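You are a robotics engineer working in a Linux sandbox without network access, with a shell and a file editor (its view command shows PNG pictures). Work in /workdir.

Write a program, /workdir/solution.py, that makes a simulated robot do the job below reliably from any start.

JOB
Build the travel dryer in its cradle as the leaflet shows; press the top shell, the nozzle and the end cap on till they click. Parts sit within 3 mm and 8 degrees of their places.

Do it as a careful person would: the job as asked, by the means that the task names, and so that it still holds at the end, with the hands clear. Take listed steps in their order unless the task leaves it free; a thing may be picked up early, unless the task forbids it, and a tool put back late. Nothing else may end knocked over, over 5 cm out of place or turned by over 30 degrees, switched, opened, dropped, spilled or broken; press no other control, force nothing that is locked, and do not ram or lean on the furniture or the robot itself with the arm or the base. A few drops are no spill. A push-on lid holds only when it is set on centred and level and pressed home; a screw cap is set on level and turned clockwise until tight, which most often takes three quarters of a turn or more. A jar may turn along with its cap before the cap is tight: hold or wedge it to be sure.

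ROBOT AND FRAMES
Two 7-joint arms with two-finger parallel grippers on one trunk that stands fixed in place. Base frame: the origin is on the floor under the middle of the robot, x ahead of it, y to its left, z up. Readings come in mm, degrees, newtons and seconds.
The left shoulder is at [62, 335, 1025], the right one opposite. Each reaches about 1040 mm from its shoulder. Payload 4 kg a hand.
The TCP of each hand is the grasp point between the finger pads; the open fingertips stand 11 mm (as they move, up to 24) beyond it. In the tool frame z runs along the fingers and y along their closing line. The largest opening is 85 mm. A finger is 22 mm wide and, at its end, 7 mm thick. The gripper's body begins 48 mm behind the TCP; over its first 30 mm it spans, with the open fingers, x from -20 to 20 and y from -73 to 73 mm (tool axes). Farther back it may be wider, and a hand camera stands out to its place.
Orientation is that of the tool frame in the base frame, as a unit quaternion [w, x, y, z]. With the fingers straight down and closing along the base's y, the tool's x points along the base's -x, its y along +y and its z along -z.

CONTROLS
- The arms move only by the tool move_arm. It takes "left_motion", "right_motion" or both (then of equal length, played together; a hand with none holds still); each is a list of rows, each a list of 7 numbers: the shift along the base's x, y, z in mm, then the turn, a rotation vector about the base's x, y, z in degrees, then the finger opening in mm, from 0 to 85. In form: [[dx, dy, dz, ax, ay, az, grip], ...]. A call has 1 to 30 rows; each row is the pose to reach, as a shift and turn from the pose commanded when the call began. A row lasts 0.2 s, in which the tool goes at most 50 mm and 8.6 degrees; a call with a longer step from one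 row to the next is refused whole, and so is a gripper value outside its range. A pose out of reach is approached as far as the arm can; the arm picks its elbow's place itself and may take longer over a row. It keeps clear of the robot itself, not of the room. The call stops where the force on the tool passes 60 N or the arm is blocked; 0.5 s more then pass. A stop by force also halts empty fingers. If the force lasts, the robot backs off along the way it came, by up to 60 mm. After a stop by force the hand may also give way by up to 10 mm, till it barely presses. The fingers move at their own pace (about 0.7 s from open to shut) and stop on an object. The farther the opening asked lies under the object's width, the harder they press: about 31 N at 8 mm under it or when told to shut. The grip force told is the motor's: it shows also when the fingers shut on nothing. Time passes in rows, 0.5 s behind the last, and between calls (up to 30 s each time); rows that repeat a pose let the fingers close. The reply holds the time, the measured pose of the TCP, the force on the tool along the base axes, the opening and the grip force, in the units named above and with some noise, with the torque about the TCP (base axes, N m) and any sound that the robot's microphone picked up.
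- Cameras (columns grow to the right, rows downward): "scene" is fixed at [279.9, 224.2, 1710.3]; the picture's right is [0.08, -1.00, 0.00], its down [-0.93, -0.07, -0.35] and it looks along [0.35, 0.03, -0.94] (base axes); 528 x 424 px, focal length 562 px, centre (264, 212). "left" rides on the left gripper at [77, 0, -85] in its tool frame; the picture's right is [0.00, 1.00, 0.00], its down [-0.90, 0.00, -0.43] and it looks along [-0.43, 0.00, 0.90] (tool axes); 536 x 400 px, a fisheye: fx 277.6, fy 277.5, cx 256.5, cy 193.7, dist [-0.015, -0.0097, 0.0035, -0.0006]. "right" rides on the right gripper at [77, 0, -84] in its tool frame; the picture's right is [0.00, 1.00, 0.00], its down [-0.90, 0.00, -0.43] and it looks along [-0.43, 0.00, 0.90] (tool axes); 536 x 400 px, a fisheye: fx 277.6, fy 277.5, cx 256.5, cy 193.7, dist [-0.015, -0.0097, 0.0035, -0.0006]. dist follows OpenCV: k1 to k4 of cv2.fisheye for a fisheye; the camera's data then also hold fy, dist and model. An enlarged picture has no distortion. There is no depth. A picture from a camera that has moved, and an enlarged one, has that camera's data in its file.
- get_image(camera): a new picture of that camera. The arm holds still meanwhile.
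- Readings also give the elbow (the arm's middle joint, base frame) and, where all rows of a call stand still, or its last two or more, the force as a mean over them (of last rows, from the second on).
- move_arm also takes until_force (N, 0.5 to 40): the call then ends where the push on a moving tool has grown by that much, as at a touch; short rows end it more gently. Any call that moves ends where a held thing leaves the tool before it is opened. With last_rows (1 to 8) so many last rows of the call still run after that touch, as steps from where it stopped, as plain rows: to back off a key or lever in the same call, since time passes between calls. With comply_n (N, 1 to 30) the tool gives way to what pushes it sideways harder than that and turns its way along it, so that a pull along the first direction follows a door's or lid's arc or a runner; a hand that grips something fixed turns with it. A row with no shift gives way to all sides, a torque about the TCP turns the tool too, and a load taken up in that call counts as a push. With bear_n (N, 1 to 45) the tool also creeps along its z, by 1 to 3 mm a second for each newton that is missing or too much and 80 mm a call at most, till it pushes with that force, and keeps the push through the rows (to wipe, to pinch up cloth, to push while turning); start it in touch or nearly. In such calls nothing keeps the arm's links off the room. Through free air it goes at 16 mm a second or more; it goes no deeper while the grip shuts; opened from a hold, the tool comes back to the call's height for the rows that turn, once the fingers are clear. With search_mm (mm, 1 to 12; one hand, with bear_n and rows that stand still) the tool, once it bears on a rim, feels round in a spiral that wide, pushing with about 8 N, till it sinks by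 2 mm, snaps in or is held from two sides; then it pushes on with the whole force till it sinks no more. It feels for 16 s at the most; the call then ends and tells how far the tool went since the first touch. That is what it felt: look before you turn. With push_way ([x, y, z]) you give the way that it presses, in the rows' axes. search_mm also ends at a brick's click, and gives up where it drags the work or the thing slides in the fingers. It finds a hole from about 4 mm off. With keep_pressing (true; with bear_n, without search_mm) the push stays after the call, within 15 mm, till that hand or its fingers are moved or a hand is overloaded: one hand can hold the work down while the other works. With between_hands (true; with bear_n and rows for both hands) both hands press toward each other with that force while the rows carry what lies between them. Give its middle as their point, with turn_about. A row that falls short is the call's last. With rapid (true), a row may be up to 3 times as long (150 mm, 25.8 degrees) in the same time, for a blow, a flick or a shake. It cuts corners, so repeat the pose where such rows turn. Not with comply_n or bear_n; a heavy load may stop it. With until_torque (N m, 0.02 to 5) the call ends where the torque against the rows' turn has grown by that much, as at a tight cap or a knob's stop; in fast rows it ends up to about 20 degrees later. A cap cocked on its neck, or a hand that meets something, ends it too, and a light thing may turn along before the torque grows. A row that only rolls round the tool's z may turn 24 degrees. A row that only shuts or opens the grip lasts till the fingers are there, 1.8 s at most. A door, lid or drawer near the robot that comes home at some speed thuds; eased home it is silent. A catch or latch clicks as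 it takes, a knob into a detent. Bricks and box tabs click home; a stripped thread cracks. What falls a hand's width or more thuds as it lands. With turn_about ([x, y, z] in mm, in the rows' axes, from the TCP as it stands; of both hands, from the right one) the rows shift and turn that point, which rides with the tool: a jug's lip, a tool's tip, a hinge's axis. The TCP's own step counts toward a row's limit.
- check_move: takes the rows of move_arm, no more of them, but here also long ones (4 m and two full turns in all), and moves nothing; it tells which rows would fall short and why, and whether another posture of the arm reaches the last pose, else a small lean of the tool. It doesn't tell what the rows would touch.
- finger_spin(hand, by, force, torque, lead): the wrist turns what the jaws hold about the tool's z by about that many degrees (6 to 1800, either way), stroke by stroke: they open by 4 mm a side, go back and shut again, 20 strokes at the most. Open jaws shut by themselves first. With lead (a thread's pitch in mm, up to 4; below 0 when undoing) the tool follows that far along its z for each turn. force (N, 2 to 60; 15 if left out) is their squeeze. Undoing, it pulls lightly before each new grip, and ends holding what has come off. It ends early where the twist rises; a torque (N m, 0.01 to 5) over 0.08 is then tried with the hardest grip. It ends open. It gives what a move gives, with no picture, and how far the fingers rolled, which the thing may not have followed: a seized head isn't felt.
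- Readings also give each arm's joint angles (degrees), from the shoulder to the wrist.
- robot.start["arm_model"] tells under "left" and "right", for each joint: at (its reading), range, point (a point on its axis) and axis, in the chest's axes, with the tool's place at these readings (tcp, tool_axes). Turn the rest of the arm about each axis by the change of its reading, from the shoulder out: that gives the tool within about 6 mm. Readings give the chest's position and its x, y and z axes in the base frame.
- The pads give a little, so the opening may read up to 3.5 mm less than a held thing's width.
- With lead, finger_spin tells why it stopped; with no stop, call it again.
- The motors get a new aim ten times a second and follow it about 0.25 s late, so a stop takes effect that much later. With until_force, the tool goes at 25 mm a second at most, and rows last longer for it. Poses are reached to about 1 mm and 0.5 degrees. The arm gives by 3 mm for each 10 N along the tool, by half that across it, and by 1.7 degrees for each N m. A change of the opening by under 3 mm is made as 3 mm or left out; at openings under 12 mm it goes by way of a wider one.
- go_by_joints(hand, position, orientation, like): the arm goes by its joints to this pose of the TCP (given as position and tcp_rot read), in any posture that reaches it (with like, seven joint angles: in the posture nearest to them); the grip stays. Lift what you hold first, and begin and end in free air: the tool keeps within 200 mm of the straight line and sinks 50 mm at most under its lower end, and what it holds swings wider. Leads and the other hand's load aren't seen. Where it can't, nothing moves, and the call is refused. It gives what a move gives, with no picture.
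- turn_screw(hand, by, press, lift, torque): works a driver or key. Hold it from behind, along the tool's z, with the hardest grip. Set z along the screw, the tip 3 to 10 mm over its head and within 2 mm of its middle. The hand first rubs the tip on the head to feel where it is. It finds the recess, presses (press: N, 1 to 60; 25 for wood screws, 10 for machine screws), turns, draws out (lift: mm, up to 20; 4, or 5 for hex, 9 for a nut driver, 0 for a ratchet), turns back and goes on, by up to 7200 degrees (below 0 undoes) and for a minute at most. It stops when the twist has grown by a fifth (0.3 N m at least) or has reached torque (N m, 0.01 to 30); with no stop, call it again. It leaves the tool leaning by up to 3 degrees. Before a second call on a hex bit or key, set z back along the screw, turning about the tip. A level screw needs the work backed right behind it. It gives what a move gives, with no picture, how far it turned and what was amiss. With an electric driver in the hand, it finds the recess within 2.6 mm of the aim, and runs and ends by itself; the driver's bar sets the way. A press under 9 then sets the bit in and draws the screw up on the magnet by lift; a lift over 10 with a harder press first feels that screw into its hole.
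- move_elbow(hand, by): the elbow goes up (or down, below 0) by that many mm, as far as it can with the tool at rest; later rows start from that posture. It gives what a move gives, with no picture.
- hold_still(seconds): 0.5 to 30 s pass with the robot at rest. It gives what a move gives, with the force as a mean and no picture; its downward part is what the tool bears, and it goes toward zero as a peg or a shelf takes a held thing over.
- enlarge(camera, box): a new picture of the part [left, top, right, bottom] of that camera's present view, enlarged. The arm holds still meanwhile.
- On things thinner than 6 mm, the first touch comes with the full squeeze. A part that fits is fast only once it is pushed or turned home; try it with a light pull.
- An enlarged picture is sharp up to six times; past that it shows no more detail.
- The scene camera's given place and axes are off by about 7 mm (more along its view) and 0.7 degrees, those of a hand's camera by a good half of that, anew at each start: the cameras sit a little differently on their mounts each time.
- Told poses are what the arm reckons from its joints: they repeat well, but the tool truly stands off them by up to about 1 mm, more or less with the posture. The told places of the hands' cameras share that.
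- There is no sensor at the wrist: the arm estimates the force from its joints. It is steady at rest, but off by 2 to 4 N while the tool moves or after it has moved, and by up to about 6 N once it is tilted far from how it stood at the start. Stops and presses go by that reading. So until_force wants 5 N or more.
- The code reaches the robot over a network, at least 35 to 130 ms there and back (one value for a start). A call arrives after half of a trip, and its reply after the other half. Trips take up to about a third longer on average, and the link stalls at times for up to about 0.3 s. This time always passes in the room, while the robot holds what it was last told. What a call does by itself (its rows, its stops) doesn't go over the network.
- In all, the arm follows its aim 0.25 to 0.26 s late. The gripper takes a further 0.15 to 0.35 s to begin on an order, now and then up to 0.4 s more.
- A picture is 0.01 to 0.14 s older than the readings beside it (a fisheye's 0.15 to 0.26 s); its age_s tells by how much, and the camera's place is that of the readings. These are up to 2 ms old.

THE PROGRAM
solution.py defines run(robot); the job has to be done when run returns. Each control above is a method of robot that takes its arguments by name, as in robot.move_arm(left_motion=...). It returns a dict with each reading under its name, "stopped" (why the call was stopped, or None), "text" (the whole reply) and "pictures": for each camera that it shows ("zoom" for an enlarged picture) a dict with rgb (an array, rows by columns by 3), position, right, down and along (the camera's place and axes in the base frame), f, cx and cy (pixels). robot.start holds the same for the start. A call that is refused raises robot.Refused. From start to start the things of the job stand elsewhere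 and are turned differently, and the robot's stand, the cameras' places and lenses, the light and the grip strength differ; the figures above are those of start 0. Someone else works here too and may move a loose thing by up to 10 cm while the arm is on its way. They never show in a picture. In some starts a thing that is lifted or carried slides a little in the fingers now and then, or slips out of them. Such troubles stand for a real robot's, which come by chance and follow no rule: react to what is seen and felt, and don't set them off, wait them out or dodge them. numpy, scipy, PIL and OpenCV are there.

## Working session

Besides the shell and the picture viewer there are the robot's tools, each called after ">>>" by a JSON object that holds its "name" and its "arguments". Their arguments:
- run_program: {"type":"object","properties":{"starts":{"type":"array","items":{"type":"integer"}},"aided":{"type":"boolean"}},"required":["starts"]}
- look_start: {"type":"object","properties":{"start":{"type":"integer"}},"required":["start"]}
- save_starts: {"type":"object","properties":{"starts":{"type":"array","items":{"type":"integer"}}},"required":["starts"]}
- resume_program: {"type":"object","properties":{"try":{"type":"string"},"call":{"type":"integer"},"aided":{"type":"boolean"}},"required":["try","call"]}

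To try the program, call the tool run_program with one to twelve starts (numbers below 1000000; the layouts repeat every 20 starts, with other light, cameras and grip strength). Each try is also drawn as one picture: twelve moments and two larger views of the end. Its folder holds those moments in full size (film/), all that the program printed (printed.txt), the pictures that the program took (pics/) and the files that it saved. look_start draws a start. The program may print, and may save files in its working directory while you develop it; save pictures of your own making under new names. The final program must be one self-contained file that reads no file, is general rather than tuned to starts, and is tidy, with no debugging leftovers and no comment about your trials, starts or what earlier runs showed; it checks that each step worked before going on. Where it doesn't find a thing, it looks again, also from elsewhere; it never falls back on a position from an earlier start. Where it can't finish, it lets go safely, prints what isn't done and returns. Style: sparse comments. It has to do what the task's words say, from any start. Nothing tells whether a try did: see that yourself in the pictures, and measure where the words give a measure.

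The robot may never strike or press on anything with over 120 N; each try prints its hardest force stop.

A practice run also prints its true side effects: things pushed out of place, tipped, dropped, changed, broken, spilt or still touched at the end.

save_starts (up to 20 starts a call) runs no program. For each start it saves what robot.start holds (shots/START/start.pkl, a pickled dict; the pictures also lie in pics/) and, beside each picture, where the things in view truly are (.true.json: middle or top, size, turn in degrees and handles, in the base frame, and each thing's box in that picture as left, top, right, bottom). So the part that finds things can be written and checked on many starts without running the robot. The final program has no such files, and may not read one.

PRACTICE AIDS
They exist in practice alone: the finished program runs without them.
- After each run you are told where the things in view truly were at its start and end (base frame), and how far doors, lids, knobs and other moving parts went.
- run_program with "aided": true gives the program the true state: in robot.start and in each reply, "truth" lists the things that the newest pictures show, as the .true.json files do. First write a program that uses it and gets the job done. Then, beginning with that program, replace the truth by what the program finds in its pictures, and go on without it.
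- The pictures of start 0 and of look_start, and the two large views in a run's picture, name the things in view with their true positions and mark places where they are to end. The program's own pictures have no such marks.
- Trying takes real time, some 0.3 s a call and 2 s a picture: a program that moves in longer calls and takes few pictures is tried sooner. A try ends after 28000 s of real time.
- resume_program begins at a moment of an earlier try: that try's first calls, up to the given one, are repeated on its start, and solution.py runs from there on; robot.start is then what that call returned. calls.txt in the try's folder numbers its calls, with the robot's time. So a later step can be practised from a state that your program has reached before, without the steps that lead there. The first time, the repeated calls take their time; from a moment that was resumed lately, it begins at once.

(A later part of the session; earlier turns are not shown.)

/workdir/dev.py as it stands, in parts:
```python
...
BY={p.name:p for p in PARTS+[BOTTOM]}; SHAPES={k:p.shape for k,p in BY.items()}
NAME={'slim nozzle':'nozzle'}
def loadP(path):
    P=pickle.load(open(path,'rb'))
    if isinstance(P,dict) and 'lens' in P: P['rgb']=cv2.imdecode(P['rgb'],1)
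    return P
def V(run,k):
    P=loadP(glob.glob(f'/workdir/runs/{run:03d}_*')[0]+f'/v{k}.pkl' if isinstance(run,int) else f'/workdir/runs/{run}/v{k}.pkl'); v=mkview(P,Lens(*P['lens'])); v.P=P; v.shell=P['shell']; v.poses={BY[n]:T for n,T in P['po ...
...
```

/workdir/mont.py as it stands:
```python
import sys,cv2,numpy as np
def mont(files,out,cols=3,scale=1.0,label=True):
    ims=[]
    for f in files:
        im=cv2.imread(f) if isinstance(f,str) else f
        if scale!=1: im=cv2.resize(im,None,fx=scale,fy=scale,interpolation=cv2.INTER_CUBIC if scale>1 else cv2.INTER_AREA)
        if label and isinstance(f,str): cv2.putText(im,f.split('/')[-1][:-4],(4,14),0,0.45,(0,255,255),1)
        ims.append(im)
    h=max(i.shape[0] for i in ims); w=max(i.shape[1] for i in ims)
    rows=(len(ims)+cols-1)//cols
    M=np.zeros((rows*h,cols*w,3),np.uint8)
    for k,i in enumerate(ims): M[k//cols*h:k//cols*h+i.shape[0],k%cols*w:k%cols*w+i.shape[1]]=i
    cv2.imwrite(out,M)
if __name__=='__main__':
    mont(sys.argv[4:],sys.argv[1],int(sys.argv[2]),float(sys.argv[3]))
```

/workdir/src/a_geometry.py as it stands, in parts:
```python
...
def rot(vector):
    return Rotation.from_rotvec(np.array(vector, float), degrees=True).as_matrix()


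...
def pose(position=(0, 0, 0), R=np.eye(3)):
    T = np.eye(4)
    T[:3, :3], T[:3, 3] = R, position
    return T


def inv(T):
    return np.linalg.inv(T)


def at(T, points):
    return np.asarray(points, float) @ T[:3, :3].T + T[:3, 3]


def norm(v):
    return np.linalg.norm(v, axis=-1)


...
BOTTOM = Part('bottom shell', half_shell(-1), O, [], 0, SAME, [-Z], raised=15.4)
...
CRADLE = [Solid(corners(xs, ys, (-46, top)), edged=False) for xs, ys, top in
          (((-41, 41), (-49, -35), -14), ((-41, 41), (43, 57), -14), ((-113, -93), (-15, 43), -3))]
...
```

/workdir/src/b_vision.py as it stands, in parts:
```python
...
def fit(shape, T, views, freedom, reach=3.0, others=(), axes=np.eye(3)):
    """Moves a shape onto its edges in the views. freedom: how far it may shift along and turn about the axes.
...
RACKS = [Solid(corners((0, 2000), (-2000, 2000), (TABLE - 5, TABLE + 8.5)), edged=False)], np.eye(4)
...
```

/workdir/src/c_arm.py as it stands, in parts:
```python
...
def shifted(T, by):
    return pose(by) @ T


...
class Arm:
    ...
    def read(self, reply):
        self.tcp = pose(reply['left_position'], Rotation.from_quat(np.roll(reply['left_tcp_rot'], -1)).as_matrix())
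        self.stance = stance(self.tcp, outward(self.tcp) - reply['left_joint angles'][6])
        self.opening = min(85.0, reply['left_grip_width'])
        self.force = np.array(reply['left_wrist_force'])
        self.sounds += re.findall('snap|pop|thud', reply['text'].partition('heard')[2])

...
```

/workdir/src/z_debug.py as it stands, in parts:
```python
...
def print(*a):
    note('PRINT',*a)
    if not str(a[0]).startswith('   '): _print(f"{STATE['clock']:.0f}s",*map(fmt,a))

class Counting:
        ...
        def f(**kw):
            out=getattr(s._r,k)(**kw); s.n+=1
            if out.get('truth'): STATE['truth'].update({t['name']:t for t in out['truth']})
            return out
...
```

```bash
cd /workdir && cat > q2.py <<'E'
import sys,re
exec(open('dev.py').read())
for run in sys.argv[1:]:
    last={}
    for l in open(f'runs/{run}/log.txt'):
        m=re.match(r'(\S+) (\S+) p(\d+) (.*) in hand (\S+) \[(.*?)\] \[(.*?)\]',l)
        if not m: 
            if ' grip ' in l: last={}
            continue
        P=loadP(f'runs/{run}/v{m[3]}.pkl'); tcp=pose(*P['tool']); n=m[4]
        t=[t for t in P['truth'] or [] if NAME.get(t['name'],t['name'])==n]
        if not t: continue
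        loc=at(inv(tcp),t[0]['centre'])
        if n in last:
            d=loc-last[n][0]
            if norm(d)>1.6 or abs(t[0]['tilt']-last[n][1])>2: print(run,m[3],n,d,'tilt',last[n][1],t[0]['tilt'],'fit',m[5],m[6],'|',m[7])
        last[n]=loc,t[0]['tilt']
E
python3 q2.py 026_start{0,1,2,3,5,19}
```

```text
026_start0 25 switch block [-2.06 -0.85  0.69] tilt 0 0 fit 0.77 0.38 0.04 -0.00 | 0.00 -0.80 -0.00
026_start0 36 cord inlet [ 0.32  1.9  -0.69] tilt 0 0 fit 0.77 -0.58 -0.10 0.00 | -0.00 -2.0 -0.00
026_start1 31 fan motor [-1.09 -0.51  1.65] tilt 90 88 fit 0.74 0.30 -0.40 0.00 | 0.00 -4.9 0.00
026_start3 15 heater [ 0.33 -0.55  3.8 ] tilt 90 91 fit 0.63 1.9 -0.32 0.00 | -0.00 -1.3 0.00
026_start3 39 switch block [ 0.16  2.23 -0.19] tilt 0 0 fit 0.81 -0.32 0.13 0.00 | 0.00 2.8 -0.00
026_start5 28 switch block [-0.59  0.08  4.62] tilt 0 1 fit 0.51 1.6 0.51 0.00 | 0.00 0.74 -0.00
026_start19 16 heater [-1.81  2.13  0.2 ] tilt 90 90 fit 0.78 -0.18 -0.06 0.00 | 0.00 0.99 -0.00
026_start19 24 switch block [ 1.46 -0.75  0.  ] tilt 0 0 fit 0.74 -0.11 0.25 0.00 | 0.00 4.0 -0.00
026_start19 30 cold shot button [0.41 1.83 0.6 ] tilt 1 1 fit 0.68 0.10 -0.29 0.00 | -0.00 0.20 0.00
026_start19 34 cord inlet [0.09 1.98 1.  ] tilt 0 0 fit 0.75 -0.19 -0.42 0.00 | 0.00 -3.0 -0.00
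026_start19 42 capacitor [-0.66  0.23 -0.4 ] tilt 0 3 fit 0.68 0.87 0.16 0.00 | 0.00 4.5 -0.00
026_start19 50 capacitor [ 0.11  0.42 -0.58] tilt 1 4 fit 0.65 1.3 0.18 -0.00 | 0.00 6.4 -0.00
```

```bash
cd /workdir && cat > q3.py <<'E'
import sys,re
exec(open('dev.py').read())
out={}
for run in sys.argv[1:]:
    first=None
    for l in open(f'runs/{run}/log.txt'):
        if ' grip ' in l: first=None
        m=re.match(r'(\S+) (\S+) p(\d+) (.*) in hand (\S+) \[(.*?)\] \[(.*?)\] T\[(.*?)\]\[(.*?)\]',l)
        if not m: continue
        v=V(run,int(m[3])); part=BY[m[4]]; f=lambda s:np.array(s.split(),float)
        T=pose(f(m[8]),rot(f(m[9]))); L=inv(v.tcp)@T; held=pose(L[:3,3]-f(m[6]),rot(-f(m[7]))@L[:3,:3])
        others=[(BOTTOM.shape,v.shell),(CRADLE,v.shell)]+[(p.shape,U) for p,U in v.poses.items()]+[RACKS]*part.racked
        if first is None: first=L; continue
        res=[]
        for name,h in (('held',held),('seen',first)):
            fits=[fit(part.shape,shifted(v.tcp@h,-d*Z),[v],[.3,.3,2,0,.7,0],1.5,others,v.tcp[:3,:3]) for d in (0,3,6,9)]
            U,s=max(fits,key=lambda f:f[1]); res+=[(v.tcp@h-U)[2,3],s]
        out.setdefault(m[4],[]).append('%.1f/%.1f(%.2f)'%(res[0],res[2],res[3]))
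for k,v in out.items(): print(k[:8],' '.join(v))
E
python3 q3.py 026_start{0,1,2,3,5,19}; grep "heater short" runs/026_start3/log.txt | cut -d' ' -f6-8 | tr '\n' ' '; grep "switch block short" runs/026_start5/log.txt | cut -d' ' -f7-9 | tr '\n' ' '; echo; for n in screen grille heater motor block button inlet; do echo $n $(cat runs/026_start*/log.txt | grep -E "$n short \[\S+ 0 0\]" | sed 's/.*short \[//; s/ .*//'); done
```

```text
intake s 0.7/0.8(0.78) 9.5/0.3(0.82) 0.7/0.8(0.88) -0.1/-0.1(0.84) 0.7/0.7(0.77) 0.3/0.4(0.69)
mouth gr 1.8/-0.6(0.87) -0.7/-0.6(0.82) -5.2/-5.0(0.83) -5.0/6.1(0.76) -3.9/12.1(0.70) 3.0/3.0(0.81)
heater 0.3/0.3(0.86) 0.9/1.0(0.85) 0.9/0.9(0.88) 4.0/4.0(0.87) 0.6/0.5(0.89) 0.2/0.3(0.78)
fan moto 0.6/0.5(0.75) 1.9/2.0(0.79) 0.9/0.7(0.75) 1.8/0.8(0.69) 0.1/0.6(0.71) 1.5/1.4(0.87) 0.4/0.2(0.75)
switch b 0.2/0.2(0.84) 0.8/0.7(0.82) 1.3/0.9(0.86) -0.0/0.1(0.80) 5.0/5.2(0.83) 0.9/0.8(0.75)
cold sho 0.4/1.1(0.68) 0.4/0.6(0.79) 0.5/0.5(0.76) 0.5/0.9(0.72) 0.4/0.2(0.81) 0.6/0.3(0.69)
cord inl 0.5/0.6(0.82) 0.5/0.6(0.83) 0.7/1.3(0.89) 0.6/0.7(0.78) 0.3/0.5(0.82) 1.1/0.9(0.71)
capacito -0.1/0.2(0.82) 0.6/15.1(0.70) 1.2/15.6(0.73) 1.0/15.2(0.71) 0.6/0.7(0.86) 0.0/-0.0(0.84) -0.4/-0.3(0.82) 0.2/-0.0(0.89) 15.4/14.8(0.71) 13.9/13.8(0.73) 14.4/14.0(0.68) 0.2/-0.2(0.72) 14.6/13.9(0.68) 0.7/-0.2(0.75)
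top shel 0.3/0.3(0.79) -0.4/-0.4(0.80) -1.2/-1.2(0.80) -1.8/-1.8(0.78) 0.5/0.5(0.81)
nozzle 0.4/0.4(0.86) 0.3/0.2(0.87) 0.5/0.5(0.83) 0.3/0.3(0.87) 0.1/0.1(0.86) 0.1/0.1(0.85)
end cap 0.3/0.4(0.77) 0.4/0.4(0.80) 0.0/0.1(0.80) 0.4/0.4(0.83) 0.2/0.3(0.77) 0.8/0.7(0.82) -0.9/-0.7(0.80) 0.3/0.3(0.82) 0.4/0.5(0.80)
[4.7 0 0] [4.7 -1 0] [4.5 0 1.2] [4.8 0 -1.2] [5.2 1 0] [4.9 -1.2 1.2] [4.8 -1.2 -1.2] [4.9 1.2 1.2] [4.8 1.2 -1.2] [5.6 -2.2 0] [4.9 0 2.4] [5.0 0 -2.4] [6.5 2.2 0] [5.4 0 0] [6.6 -1 0] [5.1 0 1.2] [5.3 0 -1.2] [5.3 1 0] [5.9 -1.2 1.2] [5.2 -1.2 -1.2] [5.4 1.2 1.2] [5.1 1.2 -1.2] [7.0 -2.2 0] [5.3 0 2.4] [10.4 0 -2.4] [12.6 2.2 0] 
screen 0.86 0.51 1.1 0.68 0.80 0.53
grille 0.61 0.62 0.82 0.61 0.90 0.60
heater 1.2 0.90 0.90 0.90 4.7 0.50
motor 0.90 2.0 0.68 0.80 11.2 0.90 0.90
block 1.2 1.2 0.80 0.70 0.90 5.4
button 1.1 1.0 1.2 0.71 1.0 1.00
inlet 0.60 1.00 1.0 1.3 12.8 1.5
```

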